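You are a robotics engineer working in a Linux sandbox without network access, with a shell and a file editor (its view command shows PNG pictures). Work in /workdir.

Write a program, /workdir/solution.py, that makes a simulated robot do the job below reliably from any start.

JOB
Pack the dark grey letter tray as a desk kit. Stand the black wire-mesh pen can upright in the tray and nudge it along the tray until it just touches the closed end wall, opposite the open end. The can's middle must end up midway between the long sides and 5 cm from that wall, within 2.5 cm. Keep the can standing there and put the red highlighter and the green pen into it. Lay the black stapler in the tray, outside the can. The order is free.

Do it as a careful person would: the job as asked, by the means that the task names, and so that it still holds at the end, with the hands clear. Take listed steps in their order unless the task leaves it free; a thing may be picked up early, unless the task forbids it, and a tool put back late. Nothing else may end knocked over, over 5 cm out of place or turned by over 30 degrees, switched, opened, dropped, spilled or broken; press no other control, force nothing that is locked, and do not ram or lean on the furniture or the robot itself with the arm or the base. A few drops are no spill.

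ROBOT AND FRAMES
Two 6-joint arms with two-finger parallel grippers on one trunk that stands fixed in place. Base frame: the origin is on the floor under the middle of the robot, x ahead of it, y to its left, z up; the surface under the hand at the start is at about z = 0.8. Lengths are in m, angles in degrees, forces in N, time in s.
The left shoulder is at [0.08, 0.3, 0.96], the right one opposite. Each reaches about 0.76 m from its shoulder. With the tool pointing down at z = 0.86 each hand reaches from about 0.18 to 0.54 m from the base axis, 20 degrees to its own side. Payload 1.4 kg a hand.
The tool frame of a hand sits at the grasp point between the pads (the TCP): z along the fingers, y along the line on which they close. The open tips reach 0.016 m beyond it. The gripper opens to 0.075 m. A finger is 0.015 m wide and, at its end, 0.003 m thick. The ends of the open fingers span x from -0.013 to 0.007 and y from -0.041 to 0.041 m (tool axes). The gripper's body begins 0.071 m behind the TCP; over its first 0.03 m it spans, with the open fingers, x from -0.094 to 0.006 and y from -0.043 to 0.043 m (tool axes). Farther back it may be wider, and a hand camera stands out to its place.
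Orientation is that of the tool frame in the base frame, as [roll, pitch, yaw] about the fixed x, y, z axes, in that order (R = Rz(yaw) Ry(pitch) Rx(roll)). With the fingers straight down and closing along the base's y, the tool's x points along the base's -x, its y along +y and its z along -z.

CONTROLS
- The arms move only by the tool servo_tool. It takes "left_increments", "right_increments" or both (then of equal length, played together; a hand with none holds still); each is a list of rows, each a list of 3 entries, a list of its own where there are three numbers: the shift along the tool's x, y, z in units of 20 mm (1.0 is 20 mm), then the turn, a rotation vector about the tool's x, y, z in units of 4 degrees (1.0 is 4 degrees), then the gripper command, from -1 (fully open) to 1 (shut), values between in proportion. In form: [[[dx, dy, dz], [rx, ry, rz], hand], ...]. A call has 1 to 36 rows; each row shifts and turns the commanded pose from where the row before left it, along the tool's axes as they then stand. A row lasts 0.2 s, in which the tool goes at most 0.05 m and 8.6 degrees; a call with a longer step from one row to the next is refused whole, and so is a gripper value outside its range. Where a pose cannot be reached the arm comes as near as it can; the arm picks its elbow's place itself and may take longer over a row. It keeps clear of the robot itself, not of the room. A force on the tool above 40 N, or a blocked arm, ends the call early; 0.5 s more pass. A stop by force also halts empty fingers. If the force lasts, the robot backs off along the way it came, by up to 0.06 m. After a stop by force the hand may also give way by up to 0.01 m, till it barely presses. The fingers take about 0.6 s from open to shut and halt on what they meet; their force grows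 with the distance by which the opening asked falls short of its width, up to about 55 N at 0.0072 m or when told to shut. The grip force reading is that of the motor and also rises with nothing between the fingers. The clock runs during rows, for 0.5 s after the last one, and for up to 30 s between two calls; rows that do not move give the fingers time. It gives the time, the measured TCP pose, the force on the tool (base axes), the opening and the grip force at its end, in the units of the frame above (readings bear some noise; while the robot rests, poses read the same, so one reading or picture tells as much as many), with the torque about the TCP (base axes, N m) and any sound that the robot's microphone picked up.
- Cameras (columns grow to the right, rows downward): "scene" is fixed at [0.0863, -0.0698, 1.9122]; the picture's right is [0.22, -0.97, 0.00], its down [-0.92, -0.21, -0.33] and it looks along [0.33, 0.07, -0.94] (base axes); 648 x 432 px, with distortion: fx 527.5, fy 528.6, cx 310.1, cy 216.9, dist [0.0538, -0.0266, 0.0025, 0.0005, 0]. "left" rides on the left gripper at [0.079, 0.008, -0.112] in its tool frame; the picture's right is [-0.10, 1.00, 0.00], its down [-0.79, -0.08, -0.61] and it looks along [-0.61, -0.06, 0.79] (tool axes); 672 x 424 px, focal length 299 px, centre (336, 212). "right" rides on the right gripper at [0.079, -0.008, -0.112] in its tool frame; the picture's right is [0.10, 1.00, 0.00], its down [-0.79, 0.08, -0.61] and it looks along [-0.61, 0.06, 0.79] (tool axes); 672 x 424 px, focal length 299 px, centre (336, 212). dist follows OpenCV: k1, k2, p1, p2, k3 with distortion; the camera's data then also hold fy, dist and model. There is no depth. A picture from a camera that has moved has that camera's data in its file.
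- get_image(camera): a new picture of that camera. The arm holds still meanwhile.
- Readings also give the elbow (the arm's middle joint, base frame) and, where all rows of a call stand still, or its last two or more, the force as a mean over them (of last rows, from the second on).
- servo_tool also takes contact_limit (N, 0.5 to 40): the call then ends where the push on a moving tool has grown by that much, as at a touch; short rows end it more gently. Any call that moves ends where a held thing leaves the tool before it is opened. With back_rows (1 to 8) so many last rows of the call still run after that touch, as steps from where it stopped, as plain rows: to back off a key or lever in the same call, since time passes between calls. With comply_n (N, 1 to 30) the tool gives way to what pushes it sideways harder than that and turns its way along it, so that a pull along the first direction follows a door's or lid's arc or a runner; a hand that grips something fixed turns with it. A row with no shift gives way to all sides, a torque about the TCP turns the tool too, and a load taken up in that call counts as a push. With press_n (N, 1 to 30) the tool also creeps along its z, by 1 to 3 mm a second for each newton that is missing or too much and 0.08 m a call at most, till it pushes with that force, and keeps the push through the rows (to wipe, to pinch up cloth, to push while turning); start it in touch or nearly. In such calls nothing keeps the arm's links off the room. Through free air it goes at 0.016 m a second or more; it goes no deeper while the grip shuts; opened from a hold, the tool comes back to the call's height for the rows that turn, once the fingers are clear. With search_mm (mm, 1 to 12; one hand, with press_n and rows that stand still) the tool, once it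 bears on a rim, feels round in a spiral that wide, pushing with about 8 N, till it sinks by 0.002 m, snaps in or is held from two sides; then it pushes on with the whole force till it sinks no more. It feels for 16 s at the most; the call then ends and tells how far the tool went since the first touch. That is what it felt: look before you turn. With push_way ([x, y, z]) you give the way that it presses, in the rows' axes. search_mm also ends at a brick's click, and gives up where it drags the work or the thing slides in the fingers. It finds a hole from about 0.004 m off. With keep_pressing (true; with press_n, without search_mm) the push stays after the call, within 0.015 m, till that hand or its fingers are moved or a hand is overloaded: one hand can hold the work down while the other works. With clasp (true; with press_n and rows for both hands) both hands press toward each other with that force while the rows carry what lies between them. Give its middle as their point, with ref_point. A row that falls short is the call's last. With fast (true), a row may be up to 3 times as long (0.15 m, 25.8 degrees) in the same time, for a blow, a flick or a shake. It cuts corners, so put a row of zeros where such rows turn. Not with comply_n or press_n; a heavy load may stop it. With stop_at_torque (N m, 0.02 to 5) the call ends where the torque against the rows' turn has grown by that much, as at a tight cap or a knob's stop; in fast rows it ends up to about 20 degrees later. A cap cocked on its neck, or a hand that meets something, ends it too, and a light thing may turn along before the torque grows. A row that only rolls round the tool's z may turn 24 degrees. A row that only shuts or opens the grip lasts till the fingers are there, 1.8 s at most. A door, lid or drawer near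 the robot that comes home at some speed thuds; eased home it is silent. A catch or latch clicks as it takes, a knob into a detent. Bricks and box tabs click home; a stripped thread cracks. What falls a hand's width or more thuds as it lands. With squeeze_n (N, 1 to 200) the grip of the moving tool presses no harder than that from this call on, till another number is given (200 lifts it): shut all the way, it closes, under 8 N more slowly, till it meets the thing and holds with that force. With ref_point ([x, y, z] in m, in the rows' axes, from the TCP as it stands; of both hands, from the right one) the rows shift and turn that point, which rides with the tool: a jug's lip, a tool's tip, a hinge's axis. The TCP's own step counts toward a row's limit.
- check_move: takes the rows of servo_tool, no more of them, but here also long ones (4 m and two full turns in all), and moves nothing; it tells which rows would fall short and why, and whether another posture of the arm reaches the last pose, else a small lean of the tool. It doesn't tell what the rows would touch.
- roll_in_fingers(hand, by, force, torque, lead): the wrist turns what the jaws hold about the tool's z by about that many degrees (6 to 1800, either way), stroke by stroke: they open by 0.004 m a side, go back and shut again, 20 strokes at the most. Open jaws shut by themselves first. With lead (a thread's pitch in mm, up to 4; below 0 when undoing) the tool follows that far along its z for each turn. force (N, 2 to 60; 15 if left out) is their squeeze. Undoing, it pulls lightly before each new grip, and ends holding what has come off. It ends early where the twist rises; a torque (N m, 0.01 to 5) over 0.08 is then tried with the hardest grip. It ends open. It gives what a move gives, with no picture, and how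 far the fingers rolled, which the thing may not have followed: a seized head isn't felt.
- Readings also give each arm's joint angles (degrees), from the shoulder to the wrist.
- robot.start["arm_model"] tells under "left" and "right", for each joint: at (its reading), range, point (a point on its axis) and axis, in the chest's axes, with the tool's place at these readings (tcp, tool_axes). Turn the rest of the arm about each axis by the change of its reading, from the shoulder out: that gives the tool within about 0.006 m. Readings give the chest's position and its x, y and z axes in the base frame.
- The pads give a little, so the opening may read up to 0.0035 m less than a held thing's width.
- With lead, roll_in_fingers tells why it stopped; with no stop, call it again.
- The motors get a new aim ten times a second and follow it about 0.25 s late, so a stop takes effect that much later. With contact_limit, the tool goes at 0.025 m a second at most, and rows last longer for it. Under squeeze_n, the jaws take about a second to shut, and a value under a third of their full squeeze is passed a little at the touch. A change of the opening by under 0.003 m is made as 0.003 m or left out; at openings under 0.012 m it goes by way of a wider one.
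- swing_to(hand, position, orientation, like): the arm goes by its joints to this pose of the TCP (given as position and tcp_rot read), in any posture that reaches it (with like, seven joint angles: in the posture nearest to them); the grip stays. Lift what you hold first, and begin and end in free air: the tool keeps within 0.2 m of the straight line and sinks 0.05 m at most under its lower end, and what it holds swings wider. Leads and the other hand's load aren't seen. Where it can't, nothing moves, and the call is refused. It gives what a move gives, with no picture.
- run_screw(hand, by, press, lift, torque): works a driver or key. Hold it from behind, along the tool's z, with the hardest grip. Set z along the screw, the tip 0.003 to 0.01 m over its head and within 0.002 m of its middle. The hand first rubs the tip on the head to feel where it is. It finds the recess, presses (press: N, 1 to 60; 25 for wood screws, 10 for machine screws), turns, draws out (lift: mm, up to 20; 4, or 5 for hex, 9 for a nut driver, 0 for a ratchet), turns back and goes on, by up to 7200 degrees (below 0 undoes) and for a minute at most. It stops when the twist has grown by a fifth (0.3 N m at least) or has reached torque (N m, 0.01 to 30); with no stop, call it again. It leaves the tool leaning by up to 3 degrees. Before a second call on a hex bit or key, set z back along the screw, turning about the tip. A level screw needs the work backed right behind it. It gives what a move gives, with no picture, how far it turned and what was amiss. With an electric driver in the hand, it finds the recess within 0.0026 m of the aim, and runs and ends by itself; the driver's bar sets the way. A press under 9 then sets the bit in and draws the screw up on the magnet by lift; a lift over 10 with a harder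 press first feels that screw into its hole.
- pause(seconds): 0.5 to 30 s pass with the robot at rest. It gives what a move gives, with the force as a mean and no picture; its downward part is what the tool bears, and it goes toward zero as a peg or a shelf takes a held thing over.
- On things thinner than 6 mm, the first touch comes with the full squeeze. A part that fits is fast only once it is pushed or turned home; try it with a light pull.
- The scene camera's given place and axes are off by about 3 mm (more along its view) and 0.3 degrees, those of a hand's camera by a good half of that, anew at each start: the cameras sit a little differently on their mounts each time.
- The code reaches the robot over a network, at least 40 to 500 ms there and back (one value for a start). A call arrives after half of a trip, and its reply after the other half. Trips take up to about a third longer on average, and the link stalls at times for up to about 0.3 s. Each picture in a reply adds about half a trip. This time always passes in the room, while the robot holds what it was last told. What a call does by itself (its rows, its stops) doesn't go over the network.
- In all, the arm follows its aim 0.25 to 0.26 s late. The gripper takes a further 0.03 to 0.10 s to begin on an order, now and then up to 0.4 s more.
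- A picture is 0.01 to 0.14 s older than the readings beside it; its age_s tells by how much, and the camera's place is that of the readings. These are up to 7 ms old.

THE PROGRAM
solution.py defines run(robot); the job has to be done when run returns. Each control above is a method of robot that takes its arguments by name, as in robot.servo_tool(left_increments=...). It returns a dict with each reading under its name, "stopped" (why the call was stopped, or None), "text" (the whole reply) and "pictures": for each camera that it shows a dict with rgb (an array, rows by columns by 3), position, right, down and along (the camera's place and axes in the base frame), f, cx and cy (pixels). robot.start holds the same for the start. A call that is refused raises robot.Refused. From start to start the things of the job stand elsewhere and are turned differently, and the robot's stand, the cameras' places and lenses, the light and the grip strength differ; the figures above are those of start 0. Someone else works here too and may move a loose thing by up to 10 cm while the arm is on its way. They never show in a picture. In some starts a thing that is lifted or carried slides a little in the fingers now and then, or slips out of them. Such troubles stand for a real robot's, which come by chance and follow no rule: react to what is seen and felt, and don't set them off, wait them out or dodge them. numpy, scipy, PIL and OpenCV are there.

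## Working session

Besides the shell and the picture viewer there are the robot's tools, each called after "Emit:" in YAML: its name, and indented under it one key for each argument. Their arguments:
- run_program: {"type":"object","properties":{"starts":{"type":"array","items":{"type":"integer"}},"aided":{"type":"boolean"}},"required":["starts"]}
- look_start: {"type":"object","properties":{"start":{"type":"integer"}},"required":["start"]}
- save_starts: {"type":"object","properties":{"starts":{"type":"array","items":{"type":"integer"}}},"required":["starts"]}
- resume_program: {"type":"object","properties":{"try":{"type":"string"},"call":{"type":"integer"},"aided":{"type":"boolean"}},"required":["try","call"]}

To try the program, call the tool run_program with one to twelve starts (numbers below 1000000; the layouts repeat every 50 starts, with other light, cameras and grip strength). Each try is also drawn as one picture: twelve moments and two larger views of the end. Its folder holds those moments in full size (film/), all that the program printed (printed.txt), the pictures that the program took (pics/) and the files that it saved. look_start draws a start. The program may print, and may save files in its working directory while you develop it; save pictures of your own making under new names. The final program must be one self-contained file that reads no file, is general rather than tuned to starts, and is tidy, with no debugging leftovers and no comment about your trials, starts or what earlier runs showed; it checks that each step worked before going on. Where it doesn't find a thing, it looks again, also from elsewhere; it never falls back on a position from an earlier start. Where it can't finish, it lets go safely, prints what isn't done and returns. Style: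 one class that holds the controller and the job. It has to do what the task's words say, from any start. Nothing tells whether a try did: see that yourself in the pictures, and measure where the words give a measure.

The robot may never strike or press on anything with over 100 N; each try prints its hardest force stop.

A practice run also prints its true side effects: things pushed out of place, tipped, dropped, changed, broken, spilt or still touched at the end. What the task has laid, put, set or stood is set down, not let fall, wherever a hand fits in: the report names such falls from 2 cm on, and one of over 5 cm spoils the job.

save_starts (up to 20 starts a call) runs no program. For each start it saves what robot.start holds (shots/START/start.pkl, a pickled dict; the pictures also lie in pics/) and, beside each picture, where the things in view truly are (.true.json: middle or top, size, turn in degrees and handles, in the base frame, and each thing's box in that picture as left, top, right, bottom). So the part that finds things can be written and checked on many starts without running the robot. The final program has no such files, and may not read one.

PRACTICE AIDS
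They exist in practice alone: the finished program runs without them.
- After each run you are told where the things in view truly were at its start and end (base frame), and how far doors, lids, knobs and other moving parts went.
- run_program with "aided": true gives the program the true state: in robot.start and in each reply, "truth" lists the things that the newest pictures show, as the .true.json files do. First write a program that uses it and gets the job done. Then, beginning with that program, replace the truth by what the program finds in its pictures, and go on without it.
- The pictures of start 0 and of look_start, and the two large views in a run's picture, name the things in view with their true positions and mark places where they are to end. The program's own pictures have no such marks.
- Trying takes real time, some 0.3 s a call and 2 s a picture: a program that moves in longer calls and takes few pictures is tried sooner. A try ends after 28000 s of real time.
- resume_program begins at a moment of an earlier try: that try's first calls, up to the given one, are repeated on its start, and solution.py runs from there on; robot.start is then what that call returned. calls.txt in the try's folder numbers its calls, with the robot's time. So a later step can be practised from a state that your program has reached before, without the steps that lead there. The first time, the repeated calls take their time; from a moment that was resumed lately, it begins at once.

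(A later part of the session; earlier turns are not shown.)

```bash
cd /workdir && cat src/b_motion.py
```

```text
    # ------------------------------------------------------------------ kinematics

    def make_arm(self, name, side):
        """An arm's measures and running state. `offset` is its true angles less its read ones."""
        points = np.array(self.robot.start['arm_model'][name]['point'])
        arm = Record(name=name, side=side, root=self.robot.start['chest position'] + points[0] * [1, 1, 0],
                     upper=norm(points[3] - points[2]), fore=norm(points[4] - points[3]),
                     offset=np.zeros(6), doubt=np.diag(OFFSET_SPREAD ** 2), sighted=None,
                     slack=np.zeros(6), lag=np.zeros(6), width=FULL_OPENING, load=None, spots=np.zeros((0, 5)),
                     rest=np.array([55. * side, -20, 110, 60, 0, 0]))
        arm.aim = self.read_tool(arm)
        arm.angles = self.measure(arm)
        return arm

    def read_tool(self, arm):
        return pose(*self.reading[arm.name + '_position'], *self.reading[arm.name + '_tcp_rot'][::-1])

    def measure(self, arm):
        """The arm's true angles by the last reading."""
        return self.inverse(arm, self.read_tool(arm)) + arm.offset

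    @staticmethod
    def chain(arm, angles):
        """The shoulder, the elbow, the wrist's pitch joint and the wrist's centre."""
        azimuth, shoulder, elbow, pitch = np.radians(np.moveaxis(angles, -1, 0)[:4])
        slopes = [np.pi / 2 + 0 * shoulder, shoulder, shoulder + elbow - np.radians(ELBOW_STRAIGHT),
                  shoulder + elbow + pitch]
        cos, sin = np.cos(azimuth), np.sin(azimuth)
        links = [length * np.stack([np.sin(slope) * cos, np.sin(slope) * sin, np.cos(slope)], -1)
                 for length, slope in zip((SHOULDER_AHEAD, arm.upper, arm.fore, WRIST_LENGTH), slopes)]
        return arm.root + np.cumsum(links, 0)

    def forward(self, arm, angles):
        azimuth, shoulder, elbow, pitch, swing, roll = np.moveaxis(angles, -1, 0)
        wrist = pose(*np.moveaxis(self.chain(arm, angles)[-1], -1, 0), azimuth, shoulder + elbow + pitch - 180, swing)
        return wrist @ DOWN @ pose(yaw=roll) @ pose(*WRIST_TO_TCP)

    @staticmethod
    def solve(arm, tools):
        """The angles for tool poses, and the leeway: degrees left to a joint's end or mm left to full stretch."""
        axes = tools[..., :3, :3]
        wrist = spot(tools) - axes @ WRIST_TO_TCP - arm.root
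        azimuth = np.arctan2(wrist[..., 1], wrist[..., 0])
        cos, sin = np.cos(azimuth), np.sin(azimuth)
        along = axes[..., 2]
        tilt = np.arctan2(along[..., 0] * cos + along[..., 1] * sin, -along[..., 2])
        swing = np.arcsin(np.clip(along[..., 1] * cos - along[..., 0] * sin, -1, 1))
        back = -np.stack([np.cos(tilt) * cos, np.cos(tilt) * sin, np.sin(tilt)], -1)
        roll = np.arctan2(-(back * axes[..., 1]).sum(-1), (back * axes[..., 0]).sum(-1))
        out = norm(wrist[..., :2], axis=-1) - SHOULDER_AHEAD - WRIST_LENGTH * np.sin(tilt)
        up = wrist[..., 2] + WRIST_LENGTH * np.cos(tilt)
        stretch = (out ** 2 + up ** 2 - arm.upper ** 2 - arm.fore ** 2) / (2 * arm.upper * arm.fore)
        bend = np.maximum(np.arccos(np.clip(stretch, -1, 1)), np.radians(LEAST_BEND))
        shoulder = np.arctan2(out, up) - np.arctan2(arm.fore * np.sin(bend), arm.upper + arm.fore * np.cos(bend))
        elbow = bend + np.radians(ELBOW_STRAIGHT)
        angles = np.degrees(np.stack([azimuth, shoulder, elbow, np.pi - tilt - shoulder - elbow, swing, roll], -1))
        room = np.minimum(angles - np.maximum(arm.offset, 0) - LOWEST, HIGHEST + np.minimum(arm.offset, 0) - angles)
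        return angles, np.minimum(room.min(-1), 1000 * (arm.upper + arm.fore - np.hypot(out, up)) - 2.5)

    def inverse(self, arm, tools):
        return self.solve(arm, tools)[0]

    def leeway(self, arm, tools):
        return self.solve(arm, tools)[1]

    @staticmethod
    def within_range(arm, angles):
        return np.clip(angles, LOWEST + arm.offset, HIGHEST + arm.offset)

    # ------------------------------------------------------------------ motion

    def command(self, arm, aims, **options):
        """Plays a row to each of the commanded poses, with the arm's present opening; raises if they are cut short."""
        grip = float(np.clip(1 - 2 * arm.width / FULL_OPENING, -1, 1))
        for first in range(0, len(aims), 36):
            poses = np.array([arm.aim] + aims[first:first + 36])
            steps = inv(poses[:-1]) @ poses[1:]
            turns = np.degrees(Rotation.from_matrix(steps[:, :3, :3]).as_rotvec())
            rows = [[list(step / 0.02), list(turn / 4), grip] for step, turn in zip(spot(steps), turns)]
            self.reading = self.robot.servo_tool(**{arm.name + '_increments': rows}, **options)
            stop, tool = self.reading['stopped'], self.read_tool(arm)
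            beyond = re.search(arm.name + r' hand out of reach\D*(\d+)', self.reading['text'])
            arm.aim = poses[min(int(beyond[1]), len(rows)) if beyond else -1]
            if stop or norm(spot(arm.aim) - spot(tool)) > 0.08:
                arm.aim = tool
                if arm.load and 'left the tool' in str(stop):
                    self.unload(arm)
                raise RuntimeError('the %s arm was stopped: %s' % (arm.name, str(stop or 'it fell behind')[:120]))
            if beyond:
                raise RuntimeError('the %s arm came to the end of its reach' % arm.name)

    @staticmethod
    def rows_between(start, end):
        """The poses of as few equal rows as may lead from one pose to another."""
        step = inv(start) @ end
        turn = Rotation.from_matrix(step[:3, :3]).as_rotvec()
        count = int(max(norm(spot(step)) / 0.048, np.degrees(norm(turn)) / 8.3)) + 1
        shares = np.arange(1, count + 1)[:, None] / count
        parts = shift(shares * spot(step))
        parts[:, :3, :3] = Rotation.from_rotvec(shares * turn).as_matrix()
        return list(start @ parts)

    def follow(self, arm, path, pace, touching=False):
        """Moves along a path of true angles, leading each joint by its dead band and by how it lagged last time."""
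        path = np.vstack([arm.angles, self.within_range(arm, path)])
        tools = self.forward(arm, path)
        steps = inv(tools[:-1]) @ tools[1:]
        turns = np.degrees(Rotation.from_matrix(steps[:, :3, :3]).magnitude())
        progress = np.r_[0, np.cumsum(np.maximum(norm(spot(steps), axis=1) / pace, turns / 5) + 1e-9)]
        share = np.linspace(0, 1, int(1.2 * progress[-1]) + 3)[1:]
        eased = (share - 0.1 * np.sin(2 * np.pi * share)) * progress[-1]
        aims = [arm.aim]
        for angles in np.stack([np.interp(eased, progress, joint) for joint in path.T], -1):
            arm.slack = np.clip(arm.slack + (angles - arm.angles) / 0.12, -1, 1)
            arm.lag = arm.lag * np.exp(-norm((angles - arm.angles) * POSTURE_WEIGHTS) / 120)
            arm.angles = angles
            dead_band = np.array([0.2, np.interp(angles[1], [-20, 60], [0.35, 0.95]), 0.45, 0.4, 0.2, 0.15])
            led = np.clip(angles - arm.offset + arm.lag + dead_band * arm.slack, LOWEST - 1, HIGHEST + 1)
            aims += self.rows_between(aims[-1], self.forward(arm, self.inverse(arm, self.forward(arm, led))))
        self.command(arm, aims[1:])
        if not touching:
            found = self.measure(arm)
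            arm.lag, arm.angles = np.clip(arm.lag + arm.angles - found, -4, 4), found

    def slide(self, arm, tools, pace=0.012, touching=False):
        """Moves through tool poses that lie close together, fading out how far the hand is off the first."""
        path = self.inverse(arm, tools)
        self.follow(arm, path + np.outer(np.linspace(1, 0, len(path)), arm.angles - path[0]), pace, touching)

    def travel(self, arm, goal):
        """Goes to the given angles by the clearest of a number of paths: raised, swung early or late, or bowed."""
        span = goal - arm.angles
        share = np.linspace(0, 1, int(np.abs(span * POSTURE_WEIGHTS).max() / 1.5) + 12)
        ends = self.clearance(arm, np.array([arm.angles, goal]))
        allowed = np.minimum(0.035, np.minimum(ends[0] + 0.15 * share, ends[1] + 0.15 * (1 - share)))
        shapes = np.outer([0, 2, 4, 7, 10, 14, 20], [0, -1, 0, 0.5, 0, 0, 0])
        options = []
        for spread in (0.5, 1, 1, 0.6, 0.4, 0.3, 0):
            bows, delays = shapes[:, :6], shapes[:, 6].clip(-0.9, 0.9)
            warp = np.multiply.outer(np.outer(delays, np.minimum(share, 1 - share)), [-1, 1, 1, 1, 1, 1])
            bow = np.minimum(1, 1.5 * np.sin(np.pi * share))[:, None] * bows[:, None]
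            paths = self.within_range(arm, arm.angles + (share[:, None] + warp) * span + bow)
            lack = (allowed - self.clearance(arm, paths.reshape(-1, 6)).reshape(len(shapes), -1)).max(1)
            options += zip(np.maximum(lack, 0) / 0.001 + norm(bows, axis=1) / 5 + np.abs(delays), lack, paths, shapes)
            _, lack, path, shape = min(options, key=lambda option: option[0])
            if lack < 0.004:
                break
            shapes = self.random.normal(shape, spread * np.array([8, 10, 14, 12, 6, 0, 0.7]), (50, 7))
        if lack > 0.02:
            raise RuntimeError('no clear way for the %s arm' % arm.name)
        self.follow(arm, path, 0.02 if arm.load else 0.03)

    def jaws(self, arm, width, **options):
        """Sets the opening and returns what it reads then."""
        arm.width = width
        self.command(arm, [arm.aim] * 2, **options)
        return self.reading[arm.name + '_opening']

    def ascent(self, arm, tools, way, give, shares):
        """Poses along `way` from the tools; `give` leans and draws in the far end so that it stays in reach."""
        shares = np.reshape(shares, (-1,) + (1,) * (tools.ndim - 2))
        pivot = shift(spot(tools)) @ pose(yaw=bearing(spot(tools) - arm.root))
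        lean = pose(x=-0.0015 * give * shares ** 2, pitch=-give * shares ** 2)
        return shift(shares[..., None] * way) @ pivot @ lean @ inv(pivot) @ tools

    def way_out(self, arm, tool, way):
        """The straightest reachable run of poses from the tool pose along `way`."""
        shares = np.linspace(0, 1, 16)
        runs = [self.ascent(arm, tool, np.asarray(way), give, shares) for give in (0, 3, 6, 10, 15, 22, 30)]
        return max(runs, key=lambda run: np.minimum(self.leeway(arm, run), 3).sum())

    def withdraw(self, arm, way):
        self.slide(arm, self.way_out(arm, self.forward(arm, arm.angles), way), 0.015)

    def rise(self, arm):
        """Lifts the fingers and their load above the things on the table."""
        tool = self.forward(arm, arm.angles)
        lowest = spot(tool)[2] - FINGERTIP
        if arm.load:
            lowest = min(lowest, apply(tool @ inv(arm.load.grasp), self.balls(arm.load.name)[0])[:, 2].min())
        if lowest < TABLE + 0.115:
            self.withdraw(arm, [0, 0, TABLE + 0.14 - lowest])

    def park(self, arm):
        """Folds the arm away to its side."""
        if np.abs(arm.angles - arm.rest).max() > 10:
            self.rise(arm)
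            self.travel(arm, arm.rest)

    # ------------------------------------------------------------------ room and clearance

    @staticmethod
    def finger_points(widths, count):
        """Points on the edges and backs of both fingers, in the tool frame, for each opening."""
        depth = FINGERTIP - 0.068 * np.linspace(0, 1, count) ** 1.3
        stations = [-0.052, -0.04, -0.018, FINGERTIP]
        slant = np.interp(depth, stations, [-0.094, -0.065, -0.04, -0.006])
        thick = np.interp(depth, stations, [0.027, 0.027, 0.011, 0.003])
        finger = np.vstack([np.c_[0.006 + across * (slant - 0.006), out * thick, depth]
                            for across, out in ((0, 0), (0, 1), (0.5, 1), (1, 0.7), (1, 0))])
        finger = finger + np.multiply.outer(widths, [0, 0.5, 0])[..., None, :]
        return np.concatenate([finger, finger * [1, -1, 1]], -2)

    def arm_parts(self, arm, angles):
        """Groups of balls (centres, radius) that cover the arm up to the roots of the fingers."""
        tools, (shoulder, elbow, wrist, centre) = self.forward(arm, angles), self.chain(arm, angles)
        share = np.linspace(0, 1, 5)[:, None]
        body = np.stack(grid([-0.076, -0.044, -0.012], [-0.028, 0, 0.028], [-0.078]), -1)
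        return [(apply(tools, body), 0.023),
                (apply(tools, [[-0.0445, 0, -0.11], [-0.0445, 0, -0.14]]), 0.035),
                (apply(tools, [[x, 0.008 * arm.side, -0.118] for x in (0, 0.017, 0.034, 0.051, 0.068)]), 0.009),
                (apply(tools, [[0.085, 0.008 * arm.side, -0.118]]), 0.018)] + [
            (start[..., None, :] + share * (end - start)[..., None, :], 0.045)
            for start, end in ((centre, wrist), (wrist, elbow), (elbow, shoulder))]

    @staticmethod
    def balls(name):
        """Centres and radius of balls that stand for a carried thing."""
        if name == 'can':
            return np.vstack([circle(CAN_RADIUS - 0.004, z, 14) for z in (0.004, 0.05, CAN_HEIGHT - 0.004)]), 0.004
        length, width, height = SIZES[name]
        x, z = grid(np.linspace(width - length, length - width, 12) / 2, np.unique([width / 2, height - width / 2]))
        return np.c_[x, 0 * x, z], width / 2

    def free_room(self):
        """How far the room reaches left, right and back: over the tray, past where things first lay, up to strays."""
        reaches = [[0.15, 0.15, 0.7]]
        for frames, margin in ((self.first_places, 0.06), (self.things, -0.02)):
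            for name, frame in frames.items():
                points = apply(frame, TRAY_CORNERS) if name == 'tray' else spot(frame)[None]
                reaches += list(points[:, [1, 1, 0]] * [1, -1, 1] + margin * (name != 'tray'))
        return np.max(reaches, 0) * [1, -1, 1]

    def obstacles(self):
        """Boxes (name, frame, half size): the things, the robot's stand, and the sides where other gear may stand."""
        boxes = []

        def add(name, frame, low, high):
            boxes.append((name, frame @ shift(np.add(low, high) / 2), np.abs(np.subtract(high, low)) / 2))

        add('stand', np.eye(4), (-0.3, -0.42, 0), (0.14, 0.42, 0.895))
        add('stand', np.eye(4), (-0.1, -0.06, 0), (0.06, 0.06, 2))
        for name, frame in self.things.items():
            if name in SIZES and not (name in PENS and name in self.done):
                add(name, frame, np.multiply(SIZES[name], [-0.5, -0.5, 0]), np.multiply(SIZES[name], [0.5, 0.5, 1]))
        if 'tray' in self.things:
            tray, (x, y), (inner_x, inner_y) = self.things['tray'], TRAY_OUTSIDE, TRAY_INSIDE
            add('floor', tray, (-x, -y, 0), (x, y, TRAY_FLOOR))
            add('tray', tray, (inner_x, -y, 0), (x, y, TRAY_HEIGHT))
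            add('tray', tray, (-x, -y, 0), (-inner_x, y, 0.024))
            for side in (-1, 1):
                add('tray', tray, (-x, side * inner_y, 0), (x, side * y, TRAY_HEIGHT))
                add('tray', tray, (-x, side * (y - 0.035), 0), (-inner_x, side * y, TRAY_HEIGHT))
        left, right, back = self.free_room()
        add('gear', np.eye(4), (0.48, max(left + 0.03, 0.3), 0), (2, 2, 2))
        add('gear', np.eye(4), (0.68, left + 0.02, 0), (2, 2, TABLE + 0.2))
        add('gear', np.eye(4), (0.56, -2, 0), (2, right - 0.04, TABLE + 0.13))
        add('gear', np.eye(4), (back + 0.05, -2, 0), (2, 2, 2))
        return boxes

    def distance(self, points, skip=()):
        """The distance of points from everything on the table and from the table itself."""
        points = points.astype(np.float32)
        gap = points[..., 2] - (-1 if 'table' in skip else TABLE)
        for name, frame, half in self.obstacles():
            if name not in skip:
                beyond = np.abs(apply(inv(frame).astype(np.float32), points)) - half.astype(np.float32)
                outside = np.maximum(beyond, 0) ** 2
                inside = np.minimum(np.maximum(np.maximum(beyond[..., 0], beyond[..., 1]), beyond[..., 2]), 0)
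                gap = np.minimum(gap, np.sqrt(outside[..., 0] + outside[..., 1] + outside[..., 2]) + inside)
        if 'can' in self.things and 'can' not in skip:
            x, y, z = np.moveaxis(apply(inv(self.things['can']), points), -1, 0)
            aside = np.hypot(x, y) - CAN_RADIUS + 0.0015
            aside = np.where(z < CAN_FLOOR, np.maximum(aside, 0), np.abs(aside))
            above = np.maximum(np.abs(z - CAN_HEIGHT / 2) - CAN_HEIGHT / 2, 0)
            gap = np.minimum(gap, np.hypot(aside, above) - 0.0015)
            if self.done & set(PENS) and 'pens' not in skip:
                gap = np.minimum(gap, np.hypot(aside, np.maximum(z - CAN_HEIGHT - 0.025, 0)) - 0.015)
        return gap

    def clearance(self, arm, angles, width=None, load=None, touch=()):
        """The least gap around the arm and its load. The fingers and the load may meet what `touch` names."""
        load = load or arm.load
        held = (load.name,) if load else ()
        tools = self.forward(arm, angles)
        fingers = apply(tools, self.finger_points(arm.width if width is None else width, 8))
        gap = self.distance(fingers, held + touch).min(-1)
        parts = self.arm_parts(arm, angles)
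        centres = np.concatenate([part for part, _ in parts], -2)[..., :-2, :]
        radii = np.concatenate([np.full(part.shape[-2], radius) for part, radius in parts])[:-2]
        other = next(other for other in self.arms if other is not arm)
        around = np.minimum(self.distance(centres, held), np.hypot(
            np.maximum(self.from_clutter(centres), 0), np.maximum(centres[..., 2] - TABLE - 0.03, 0)))
        around = np.minimum(around, norm(centres - self.chain(other, other.angles)[-1], axis=-1) - 0.17)
        around = np.minimum(around, norm(centres - arm.root, axis=-1) - 0.06)
        gap = np.minimum(gap, (around - radii).min(-1))
        if load:
            centres, radius = self.balls(load.name)
            gap = np.minimum(gap, self.distance(apply(tools @ inv(load.grasp), centres), held + touch).min(-1) - radius)
        return gap

    def rate(self, arm, tools, width, touch, name=None, grasps=None, way=(0, 0, 0.08)):
        """The cost of working at each tool pose (over UNFIT where it can't be done), with `name` held by `grasps`."""
        shape = tools.shape[:-2]
        tools = tools.reshape(-1, 4, 4)
        way = np.broadcast_to(way, shape + (3,)).reshape(-1, 3)
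        angles, room = self.solve(arm, tools)
        cost = np.full(len(tools), np.inf)
        for chunk in np.array_split(np.flatnonzero(room > 0), np.count_nonzero(room > 0) // 1000 + 1):
            if not len(chunk):
                continue
            above = np.max([np.minimum(self.leeway(arm, self.ascent(arm, tools[chunk], way[chunk], give, 1.)[0]), 5)
                            - give / 2 for give in (0, 6, 15)], 0)
            load = name and Record(name=name, grasp=np.broadcast_to(grasps, shape + (4, 4)).reshape(-1, 4, 4)[chunk])
            gap = self.clearance(arm, angles[chunk], np.broadcast_to(width, shape).ravel()[chunk], load, touch)
            strain = (np.maximum(1 - room[chunk] / 12, 0) ** 2 + np.maximum(1 - above / 5, 0) ** 2 / 4
                      + (angles[chunk, 4] / 100) ** 2 + (angles[chunk, 5] / 250) ** 2)
            squeeze = 5 * np.maximum(1 - gap / 0.024, 0) ** 2 + 2000 * np.maximum(0.004 - gap, 0)
            cost[chunk] = np.where(above > -10, strain + squeeze, np.inf)
        return cost.reshape(shape)
```

```bash
cd /workdir && ls runs | tail -30; cat dev/debug.py; cat dev/build.sh dev/ev.sh dev/lg.sh dev/preset.sh; cat dev/chk.py
```

```text
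023_start37
023_start38
023_start39
023_start51
024_start39
025_start39
026_start25
026_start32
026_start34
026_start35
026_start36
026_start37
026_start38
026_start39
026_start74
026_start76
026_start77
026_start78
027_start102
027_start104
027_start106
027_start109
027_start110
027_start113
027_start117
027_start119
027_start121
027_start126
027_start129
027_start133


PRESET = {}
SABOTAGE = {}
import pickle, traceback, time as _time
NAMES = {'can': 'pen pot', 'highlighter': 'highlighter', 'pen': 'pen', 'stapler': 'stapler'}
np.set_printoptions(suppress=True, linewidth=200, precision=3)
LOG = open('log.txt', 'w')


def say(*a):
    print(*a, file=LOG, flush=True)


def mm(v):
    return '[%s]' % ' '.join('%.0f' % x for x in np.asarray(v) * 1e3)


class Tap:
    def __init__(s, robot):
        s.r, s.start, s.truth, s.calls, s.last, s.time = robot, robot.start, {}, 0, None, 0
        s.held, s.Refused = None, robot.Refused
        s.note(robot.start)
        if 'arm_model' not in s.start or len(s.start.get('pictures', {})) < 3:
            s.start = dict(robot.start, arm_model={'left': {'point': [[0.06, 0.3, -0.0409], [0.08, 0.3, 0.0], [0.08, 0.3, 0.0], [0.1986, 0.3003, 0.2359], [0.4409, 0.3008, 0.1658], [0.4811, 0.3009, 0.0921], [0.4419, 0.3006, 0.0565]]}, 'right': {'point': [[0.06, -0.3, -0.0409], [0.08, -0.2999, 0.0], [0.08, -0.2999, 0.0], [0.1993, -0.2993, 0.2355], [0.4412, -0.2982, 0.1641], [0.4797, -0.2981, 0.0896], [0.4398, -0.2985, 0.0548]]}})
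            s.start['pictures'] = {c: s.get_image(camera=c)['pictures'][c] for c in ('scene', 'left', 'right')}

    def note(s, reply):
        s.last = reply
        s.time = reply.get('time', s.time)
        for t in reply.get('truth', []):
            old = s.truth.get(t['name'])
            s.truth[t['name']] = t
            if old and t['name'] != s.held and t['name'] not in ('stapler arm', 'top letter tray'):
                a, b = [np.array(v.get('centre', v.get('top'))) for v in (old, t)]
                if norm(a - b) > 0.0018:
                    say('  MOVED #%d' % s.calls, t['name'], mm(a), 'by', mm(b - a), 'yaw', old.get('yaw'), t.get('yaw'), 'tilt', t.get('tilt'))
        return reply

    def __getattr__(s, name):
        def call(**k):
            s.calls += 1
            return s.note(getattr(s.r, name)(**k))
        return call


class Debug(DeskKit):
    def __init__(s, robot):
        s.data, s.moves = [], []
        DeskKit.__init__(s, Tap(robot))
        vars(s).update(PRESET)

    def true(s):
        T, out = s.robot.truth, {}
        t = T.get('letter tray') or T.get('top letter tray')
        if t:
            c = t.get('centre', t.get('top'))
            out['tray'] = pose(c[0], c[1], 0.8, t['yaw'] + 90)
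        for n, k in NAMES.items():
            if k in T:
                out[n] = pose(*T[k]['centre'][:2], T[k]['foot_top_z'][0], T[k]['yaw'])
        return out

    def tell(s, name):
        t = s.robot.truth.get(NAMES.get(name, 'letter tray'))
        return t and '%s yaw %s tilt %s foot %s' % (mm(t.get('centre', t.get('top'))), t.get('yaw'), t.get('tilt'), t.get('foot_top_z', [0])[0])

    def err(s, name, frame):
        T = s.true()
        if name not in T:
            return ''
        return mm((spot(frame) - spot(T[name]))[:2]) + ('' if name == 'can' else '%+.0f' % bearing((inv(T[name]) @ frame)[:3, 0]))

    def where(s):
        return '<'.join(f.name for f in traceback.extract_stack()[-3:-9:-1] if f.name not in ('follow', 'slide', 'run', '<module>', 'command', 'sight', 'look', 'move'))[:32]

    def look(s, arm=None):
        view = DeskKit.look(s, arm)
        cam = arm.name if arm else 'scene'
        tag = traceback.extract_stack()[-2].name
        if tag != 'viewpoint':
            s.data.append(dict(cam=cam, call=s.robot.calls, pic=s.robot.last['pictures'][cam], truth=dict(s.robot.truth), reading={k: v for k, v in s.reading.items() if k not in ('pictures', 'truth', 'text')},
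                               things=dict(s.things), done=set(s.done), tag=tag, target=getattr(s, 'target', None), where=s.where(), scores=dict(s.scores), held=s.held() if tag == 'sight_load' else None,
                               arms=[dict(offset=a.offset.copy(), doubt=a.doubt.copy(), sighted=a.sighted, load=a.load and dict(vars(a.load))) for a in s.arms]))
        return view

    def held(s):
        return getattr(s, 'last_load', None)

    def held_err(s, arm, grasp):
        n = arm.load.name
        if NAMES[n] not in s.robot.truth:
            return ''
        t, f = s.robot.truth[NAMES[n]], s.forward(arm, s.measure(arm)) @ inv(grasp)
        c = apply(f, [[0, 0, {'can': 0.049, 'stapler': 0.016, 'pen': 0.005, 'highlighter': 0.0085}[n]]])[0]
        if n in PENS:
            return 'held-err %s slope %.0f/%.0f' % (mm(c - t['centre']), np.degrees(np.arcsin(abs(f[2, 0]))), np.degrees(np.arcsin(np.clip((t['foot_top_z'][1] - t['foot_top_z'][0] - 0.6 * SIZES[n][1]) / SIZES[n][0], 0, 1))))
        return 'held-err %s tilt %.0f/%s' % (mm(c - t['centre']), np.degrees(np.arccos(f[2, 2].clip(-1, 1))), t.get('tilt'))

    def command(s, arm, rows, **k):
        s.robot.held = arm.load and NAMES[arm.load.name]
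        try:
            DeskKit.command(s, arm, rows, **k)
        except RuntimeError:
            say('  STOP #%d' % s.robot.calls, s.where(), s.reading['text'][:300].replace('\n', ' | '))
            raise
        m, w = s.forward(arm, s.measure(arm)), s.forward(arm, arm.angles)
        s.moves.append(dict(arm=arm.name, call=s.robot.calls, aim=s.inverse(arm, arm.aim), got=s.inverse(arm, s.read_tool(arm)), slack=arm.slack.copy(), lag=arm.lag.copy(), want=arm.angles - arm.offset, rows=len(rows),
                            tag=s.where(), load=arm.load and dict(vars(arm.load)), truth=dict(s.robot.truth), joints=s.reading[arm.name + '_joint angles'], force=s.reading[arm.name + '_contact_force']))
        o = '    #%d t%.0f %s %s n%d at %s e%s a%.1f F%s w%.4f' % (s.robot.calls, s.robot.time, arm.name[0], s.where(), len(rows), mm(spot(m)), mm(spot(m) - spot(w)),
                                                  np.degrees(Rotation.from_matrix((inv(w) @ m)[:3, :3]).magnitude()), mm(np.array(s.reading[arm.name + '_contact_force']) / 1e3), s.reading[arm.name + '_opening'])
        extra = s.reading['text'].split('time:')[0].strip()
        say(o, s.held_err(arm, arm.load.grasp) if arm.load else '', extra[:200] if extra not in ('', 'done') else '')

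    def travel(s, arm, goal):
        n = arm.load and arm.load.name
        if SABOTAGE.get(n) and getattr(s, 'final', False):
            SABOTAGE[n] -= 1
            share = np.random.default_rng().uniform(*SABOTAGE['share'])
            keep = DeskKit.follow
            s.follow = lambda arm, path, pace: keep(s, arm, path[:int(share * len(path)) + 1], pace)
            try:
                DeskKit.travel(s, arm, goal)
            finally:
                del s.follow
            say('  SABOTAGE', n, '%.2f' % share, s.tell(n))
            s.unload(arm)
            s.jaws(arm, 0.06 if n == 'stapler' else 0.035)
            s.jaws(arm, arm.width)
            say('  SABOTAGED', n, s.tell(n))
            raise RuntimeError('sabotage')
        DeskKit.travel(s, arm, goal)

    def put(s, arm, stands):
        s.final = stands is None
        try:
            DeskKit.put(s, arm, stands)
        finally:
            s.final = False

    def sight(s, arm, target, **k):
        before = s.forward(arm, s.measure(arm))
        s.target = target, k
        view = DeskKit.sight(s, arm, target, **k)
        say('  sight #%d' % s.robot.calls, arm.name[0], s.where(), view.angles.round().astype(int), 'off', arm.offset.round(1), 'jump', mm(spot(s.forward(arm, s.measure(arm))) - spot(before)),
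            ' '.join('%s%s %.2f/%.1f%s' % ('*' * (n == target), n[:3], f.score, f.seen, s.err(n, s.things[n])) for n, f in view.fits.items()))
        return view

    def sight_load(s, arm):
        s.last_load = dict(vars(arm.load))
        try:
            r = DeskKit.sight_load(s, arm)
        finally:
            d = inv(arm.load.grasp) @ s.last_load['grasp']
            say('  load #%d' % s.robot.calls, arm.load.name, '%.2f/%.1f' % (s.judged.score, s.judged.seen), 'change', mm(spot(d)), Rotation.from_matrix(d[:3, :3]).as_euler('xyz', degrees=True).round(), 'before', s.held_err(arm, s.last_load['grasp']), 'after', s.held_err(arm, arm.load.grasp))
        return r

    def judge(s, *a):
        s.judged = DeskKit.judge(s, *a)
        return s.judged

    def find_resting(s, *a):
        s.fit = DeskKit.find_resting(s, *a)
        return s.fit

    def locate(s, view, name, *a, **k):
        ok = DeskKit.locate(s, view, name, *a, **k)
        f = s.things.get(name)
        s.located.append('%s%s %s' % (name[:3], '^' * view.close, ('%.2f/%.1f%s%s' % (s.fit.score, s.fit.seen, s.err(name, f if upright(f) else f @ pose(z=0.049)), '' if upright(f) else ' FALLEN %.0f' % bearing(f[:3, 2])) if s.fit else 'in can') if ok else '-'))
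        return ok

    def plan(s, name, **k):
        p = DeskKit.plan(s, name, **k)
        if not np.isfinite(p.cost):
            say('PLAN', name, 'inf')
            return p
        say('PLAN', name, [key for key in HOLDS if HOLDS[key] is p.hold][0].replace(name, '') + p.arm.name, round(p.cost, 1), 'stand', None if p.stands is None else mm(spot(p.stands[0])))
        return p

    def place(s, name):
        return spot(inv(s.things['tray']) @ s.things[name])

    def push_can(s, p, start):
        say('NUDGE from', mm(s.place('can')), p.arm.name[0], round(p.cost, 1), 'w%.0f' % (p.width * 1e3), 'a%.0f' % (p.aside * 1e3))
        say('  push', s.inverse(p.arm, p.tool).round(), mm(spot(p.tool)))
        DeskKit.push_can(s, p, start)

    def shortfall(s, push):
        r = DeskKit.shortfall(s, push)
        say('  pushed_to %.1f' % (-r * 1e3))
        return r

    def land(s, arm, poses, press):
        r = DeskKit.land(s, arm, poses, press)
        say('  landed %.0f' % (r * 1e3))
        return r

    def release(s, arm, way):
        n = arm.load.name
        say('  release', n, s.tell(n))
        DeskKit.release(s, arm, way)
        say('  released', n, s.tell(n))

    def recover(s):
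        DeskKit.recover(s)

    def survey(s):
        s.located = []
        try:
            DeskKit.survey(s)
        finally:
            T = s.true()
            say('SURVEY #%d' % s.robot.calls, ' | '.join(s.located), sorted(s.done), 'can in tray', mm(s.place('can')) if 'can' in s.things and 'tray' in s.things else '', 'true', mm(spot(inv(T['tray']) @ T['can'])) if 'can' in T and 'tray' in T else '')


_print = print


def print(*a, **k):
    if k or a[0] != 'Trouble:':
        _print(*a, **k)
    if not k:
        say('PRINT', *a)


def run(robot):
    job = Debug(robot)
    try:
        job.run()
    except Exception:
        say(traceback.format_exc())
        print(traceback.format_exc()[-600:])
    finally:
        pickle.dump((job.data, dict(job.robot.start), job.moves), open('data.pkl', 'wb'))
#!/bin/sh
cd /workdir; cat src/a_head.py src/b_motion.py src/c_vision.py src/d_job.py src/e_tail.py > solution.py
[ "$1" = debug ] && cat dev/debug.py >> solution.py
python3 -c "import ast;ast.parse(open('solution.py').read())"; wc -l solution.py
#!/bin/sh
# events only
for d in /workdir/runs/$1_start*; do echo "== $(basename $d)"; grep -h "^PRINT Tr\|STOP\|MOVED.*letter\|^NUDGE\|pushed_to\|FALLEN\|Traceback\|Error" $d/log.txt | sed 's/PRINT Trouble: //; s/was stopped: stopped in/STOP/; s/the held thing left the tool.*/slip/; s/time:.*//; s/MOVED\(.*\)letter tray.*by/tray\1/; s/yaw.*//' | cut -c1-100 | tr -s ' ' | tr '\n' ';'; echo; grep "^SURVEY" $d/log.txt | tail -1 | sed 's/.*can in tray/   end/'; done
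#!/bin/sh
# brief log: lg.sh run_start [from] [to]
grep -v '^    #' /workdir/runs/$1/log.txt | grep -v '^  sight\|released' | sed "s/\['.*'\]//; s/PRINT Trouble: //; s/time:.*//; s/was stopped: stopped in/STOP/; s/the held thing left the tool.*/slip/; s/before held-err.*after//; s/held-err//" | uniq | sed -n "${2:-1},${3:-999}p" | cut -c1-190
#!/bin/sh
# preset.sh layout done... : debug build that resumes with these steps done
cd /workdir; dev/build.sh debug; L=$1; shift
python3 - "$L" "$@" <<'P'
import sys;sys.path.insert(0,'dev')
from load import *
from tab import truth
T=true_things(truth(int(sys.argv[1])))
s=open('solution.py').read()
s=s.replace("PRESET = {}","PRESET = dict(done=set(%r), front=%r, first_places={k: np.array(v) for k, v in %r.items()})"%(sys.argv[2:],float(min(spot(f)[0] for f in T.values())),{k:v.round(4).tolist() for k,v in T.items()}))
s=s.replace("        vars(s).update(PRESET)\n","        vars(s).update(PRESET)\n        s.things = s.true()\n")
open('solution.py','w').write(s)
P
# rows: start, tray0 x y, tray x y yaw, can x y z, hi x y z, pen x y z, stapler x y z yaw
import sys,numpy as np
for l in sys.stdin:
    if not l.strip(): continue
    n,x0,y0,tx,ty,tyaw,cx,cy,cz,hx,hy,hz,px,py,pz,sx,sy,sz,syaw=map(float,l.split())
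    a=np.radians(tyaw+90);R=np.array([[np.cos(a),np.sin(a)],[-np.sin(a),np.cos(a)]])
    c=R@[cx-tx,cy-ty];s=R@[sx-tx,sy-ty];b=np.radians(syaw)-a
    u=np.array([np.cos(b),np.sin(b)]);v=np.array([-u[1],u[0]])
    cor=np.array([s+i*75*u+j*19*v for i in(-1,1) for j in(-1,1)])
    along=np.clip((c-s)@u,-75,75);side=np.clip((c-s)@v,-19,19)
    print('%d tray moved %2.0f | can mid from wall %3.0f off-centre %3.0f z %d | hi %2.0f z%d pen %2.0f z%d | stapler z%d margin x %3.0f y %3.0f to can %3.0f'%(n,np.hypot(tx-x0,ty-y0),164-c[0],c[1],cz,np.hypot(hx-cx,hy-cy),hz,np.hypot(px-cx,py-cy),pz,sz,164-abs(cor[:,0]).max(),117.5-abs(cor[:,1]).max(),np.linalg.norm(c-s-along*u-side*v)-40))
```

```bash
cd /workdir && ls runs/027_start113 runs/027_start113/film; cat runs/027_start113/calls.txt | cut -c1-110 | awk 'NR<=400' | awk '{print}' | head -5; wc -l runs/027_start113/calls.txt; ls runs/027_start113/pics | wc -l; dev/build.sh debug
```

```text
runs/027_start113:
calls.txt
film
film.png
pics
printed.txt
solution.py

runs/027_start113/film:
00_0s.png
01_45s.png
02_92s.png
03_146s.png
04_221s.png
05_318s.png
06_418s.png
07_497s.png
08_590s.png
09_656s.png
10_747s.png
11_826s.png
1 2.1 s servo_tool
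2 6.7 s servo_tool
3 8.9 s servo_tool
4 13.4 s servo_tool
5 13.8 s get_image
305 runs/027_start113/calls.txt
236
1770 solution.py
```

Emit:
run_program:
  starts: [113,126,106]
  aided: true

```text
start 113: the program ran to its end; ended at 989 s after 379 calls; force stops 0; side effects: none; picture: runs/028_start113/film.png
truly, at the start (base frame, m): pen pot middle [0.569, -0.103, 0.849], turned -164.0 degrees; letter tray top [0.711, 0.128, 0.804], turned 82.0 degrees; highlighter middle [0.33, -0.178, 0.808], turned -25.0 degrees; pen middle [0.356, 0.039, 0.805], turned -152.0 degrees; stapler middle [0.349, 0.198, 0.816], turned 168.0 degrees; stapler arm middle [0.348, 0.198, 0.841], turned to -0.0 degrees (shut 0.0, open 9.0); folded cleaning cloth middle [0.398, -0.428, 0.803], its own corners [[0.316, -0.351, 0.801], [0.316, -0.358, 0.803], [0.32, -0.358, 0.804], [0.327, -0.354, 0.805]], 27% lying open; sponge middle [0.57, -0.45, 0.816]; blood counter tube drawer middle [0.608, 0.56, 0.902], slid to 0.0 (shut 0.0, open 0.11); keyboard middle [0.455, 0.641, 0.813], turned -88.0 degrees; top letter tray middle [0.711, 0.128, 0.835], turned 82.0 degrees; tube rocker middle [0.72, -0.5, 0.852], turned -90.0 degrees; tube rocker cradle middle [0.73, -0.5, 0.894], turned to 0.0 degrees (shut -22.0, open 22.0); tube rocker power switch middle [0.631, -0.605, 0.821], turned to -12.0 degrees (shut -12.0, open 12.0); counter's lyse bottle middle [0.785, 0.385, 0.884], turned -90.0 degrees; blood counter lyse feed arm middle [0.801, 0.385, 0.958], turned to -0.0 degrees (shut 0.0, open 90.0)
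truly, at the end (base frame, m): pen pot middle [0.562, 0.143, 0.853], turned -104.0 degrees; letter tray top [0.686, 0.131, 0.804], turned 82.0 degrees; highlighter middle [0.549, 0.144, 0.864], turned -108.0 degrees; pen middle [0.559, 0.151, 0.867], turned 152.0 degrees; stapler middle [0.702, 0.153, 0.82], turned 155.0 degrees; folded cleaning cloth middle [0.398, -0.428, 0.803], its own corners [[0.316, -0.351, 0.801], [0.316, -0.358, 0.803], [0.32, -0.358, 0.804], [0.327, -0.354, 0.805]], 27% lying open; keyboard middle [0.455, 0.641, 0.813], turned -88.0 degrees; blood counter tube drawer middle [0.608, 0.56, 0.902], slid to 0.0 (shut 0.0, open 0.11); sponge middle [0.57, -0.45, 0.816]
truly, parts that move: stapler arm turns from 0 (shut) to 9 (open) degrees: -0 at the start, -0 to -0 on the way, -0 at the end; blood counter tube drawer slides from 0 (shut) to 110 (open) mm: 0 at the start, 0 to 0 on the way, 0 at the end; tube rocker cradle turns from -22 (shut) to 22 (open) degrees: 0 at the start, 0 to 0 on the way, 0 at the end; tube rocker power switch turns from -12 (shut) to 12 (open) degrees: -12 at the start, -12 to -12 on the way, -12 at the end; blood counter lyse feed arm turns from 0 (shut) to 90 (open) degrees: -0 at the start, -0 to -0 on the way, -0 at the end; blood counter control key slides from 0 (shut) to 2 (open) mm: -0 at the start, -0 to -0 on the way, -0 at the end; blood counter clean key slides from 0 (shut) to 2 (open) mm: -0 at the start, -0 to -0 on the way, -0 at the end; blood counter count key slides from 0 (shut) to 2 (open) mm: -0 at the start, -0 to -0 on the way, -0 at the end
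The desk kit is packed.

start 126: the program ran to its end; ended at 512 s after 184 calls; force stops 0; side effects: none; picture: runs/028_start126/film.png
truly, at the start (base frame, m): pen pot middle [0.457, -0.396, 0.849], turned -39.0 degrees; letter tray top [0.649, -0.047, 0.804], turned -129.0 degrees; highlighter middle [0.352, -0.253, 0.808], turned 153.0 degrees; pen middle [0.285, -0.097, 0.805], turned 15.0 degrees; stapler middle [0.333, 0.102, 0.816], turned 110.0 degrees; folded cleaning cloth middle [0.348, -0.578, 0.803], its own corners [[0.266, -0.501, 0.801], [0.266, -0.508, 0.803], [0.27, -0.508, 0.804], [0.277, -0.504, 0.805]], 27% lying open; stapler arm middle [0.333, 0.103, 0.841], turned to -0.0 degrees (shut 0.0, open 9.0); keyboard middle [0.405, 0.514, 0.813], turned -88.0 degrees; blood counter control key middle [0.538, 0.335, 1.025], slid to -0.0 (shut 0.0, open 0.002); blood counter tube drawer middle [0.558, 0.41, 0.902], slid to 0.0 (shut 0.0, open 0.11); sponge middle [0.52, -0.6, 0.816]; blood counter clean key middle [0.538, 0.335, 1.06], slid to -0.0 (shut 0.0, open 0.002); blood counter count key middle [0.538, 0.4, 1.06], slid to -0.0 (shut 0.0, open 0.002); tube rocker power switch middle [0.581, -0.755, 0.821], turned to -12.0 degrees (shut -12.0, open 12.0); tip cabinet top drawer middle [0.453, -0.778, 0.613], slid to 0.0 (shut 0.0, open 0.4); deep cabinet top drawer middle [0.431, 0.315, 0.502], slid to 0.0 (shut 0.0, open 0.4)
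truly, at the end (base frame, m): pen pot middle [0.75, -0.125, 0.853], turned 4.0 degrees; letter tray top [0.652, -0.049, 0.804], turned -129.0 degrees; highlighter middle [0.771, -0.122, 0.869], turned -7.0 degrees; pen middle [0.762, -0.144, 0.875], turned -60.0 degrees; stapler middle [0.568, 0.007, 0.82], turned 49.0 degrees; folded cleaning cloth middle [0.348, -0.578, 0.803], its own corners [[0.266, -0.501, 0.801], [0.266, -0.508, 0.803], [0.27, -0.508, 0.804], [0.277, -0.504, 0.805]], 27% lying open; keyboard middle [0.405, 0.514, 0.813], turned -88.0 degrees; blood counter count key middle [0.538, 0.4, 1.06], slid to -0.0 (shut 0.0, open 0.002); blood counter control key middle [0.538, 0.335, 1.025], slid to -0.0 (shut 0.0, open 0.002); blood counter clean key middle [0.538, 0.335, 1.06], slid to -0.0 (shut 0.0, open 0.002); blood counter tube drawer middle [0.558, 0.41, 0.902], slid to 0.0 (shut 0.0, open 0.11); sponge middle [0.52, -0.6, 0.816]; blood counter power switch middle [0.536, 0.71, 0.921], turned to 12.0 degrees (shut -12.0, open 12.0)
truly, parts that move: stapler arm turns from 0 (shut) to 9 (open) degrees: -0 at the start, -0 to -0 on the way, -0 at the end; blood counter control key slides from 0 (shut) to 2 (open) mm: -0 at the start, -0 to -0 on the way, -0 at the end; blood counter tube drawer slides from 0 (shut) to 110 (open) mm: 0 at the start, 0 to 0 on the way, 0 at the end; blood counter clean key slides from 0 (shut) to 2 (open) mm: -0 at the start, -0 to -0 on the way, -0 at the end; blood counter count key slides from 0 (shut) to 2 (open) mm: -0 at the start, -0 to -0 on the way, -0 at the end; tube rocker power switch turns from -12 (shut) to 12 (open) degrees: -12 at the start, -12 to -12 on the way, -12 at the end; tip cabinet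 top drawer slides from 0 (shut) to 400 (open) mm: 0 at the start, 0 to 0 on the way, 0 at the end; deep cabinet top drawer slides from 0 (shut) to 400 (open) mm: 0 at the start, 0 to 0 on the way, 0 at the end
The desk kit is packed.

start 106: the program ran to its end; ended at 835 s after 329 calls; force stops 0; side effects: none; picture: runs/028_start106/film.png
truly, at the start (base frame, m): pen pot middle [0.789, -0.258, 0.849], turned 173.0 degrees; letter tray top [0.759, 0.06, 0.804], turned 52.0 degrees; highlighter middle [0.494, -0.221, 0.808], turned -180.0 degrees; pen middle [0.498, -0.069, 0.805], turned -68.0 degrees; stapler middle [0.443, 0.065, 0.816], turned -1.0 degrees; folded cleaning cloth middle [0.498, -0.428, 0.803], its own corners [[0.416, -0.351, 0.801], [0.416, -0.358, 0.803], [0.42, -0.358, 0.804], [0.427, -0.354, 0.805]], 27% lying open; stapler arm middle [0.444, 0.065, 0.841], turned to -0.0 degrees (shut 0.0, open 9.0); keyboard middle [0.555, 0.51, 0.813], turned -88.0 degrees; sponge middle [0.67, -0.45, 0.816]; blood counter tube drawer middle [0.708, 0.56, 0.902], slid to 0.0 (shut 0.0, open 0.11); top letter tray middle [0.759, 0.06, 0.835], turned 52.0 degrees
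truly, at the end (base frame, m): pen pot middle [0.647, 0.126, 0.853], turned 128.0 degrees; letter tray top [0.747, 0.052, 0.804], turned 52.0 degrees; highlighter middle [0.643, 0.119, 0.863], turned -7.0 degrees; pen middle [0.639, 0.14, 0.869], turned -170.0 degrees; stapler middle [0.693, 0.058, 0.82], turned 40.0 degrees; folded cleaning cloth middle [0.498, -0.428, 0.803], its own corners [[0.416, -0.351, 0.801], [0.416, -0.358, 0.803], [0.42, -0.358, 0.804], [0.427, -0.354, 0.805]], 27% lying open; keyboard middle [0.555, 0.51, 0.813], turned -88.0 degrees
truly, parts that move: stapler arm turns from 0 (shut) to 9 (open) degrees: -0 at the start, -0 to -0 on the way, -0 at the end; blood counter tube drawer slides from 0 (shut) to 110 (open) mm: 0 at the start, 0 to 0 on the way, 0 at the end; blood counter clean key slides from 0 (shut) to 2 (open) mm: -0 at the start, -0 to -0 on the way, -0 at the end; blood counter control key slides from 0 (shut) to 2 (open) mm: -0 at the start, -0 to -0 on the way, -0 at the end; blood counter count key slides from 0 (shut) to 2 (open) mm: -0 at the start, -0 to -0 on the way, -0 at the end; blood counter lyse feed arm turns from 0 (shut) to 90 (open) degrees: -0 at the start, -0 to -0 on the way, -0 at the end; tube rocker cradle turns from -22 (shut) to 22 (open) degrees: 0 at the start, 0 to 0 on the way, 0 at the end; tube rocker power switch turns from -12 (shut) to 12 (open) degrees: -12 at the start, -12 to -12 on the way, -12 at the end
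The desk kit is packed.
```

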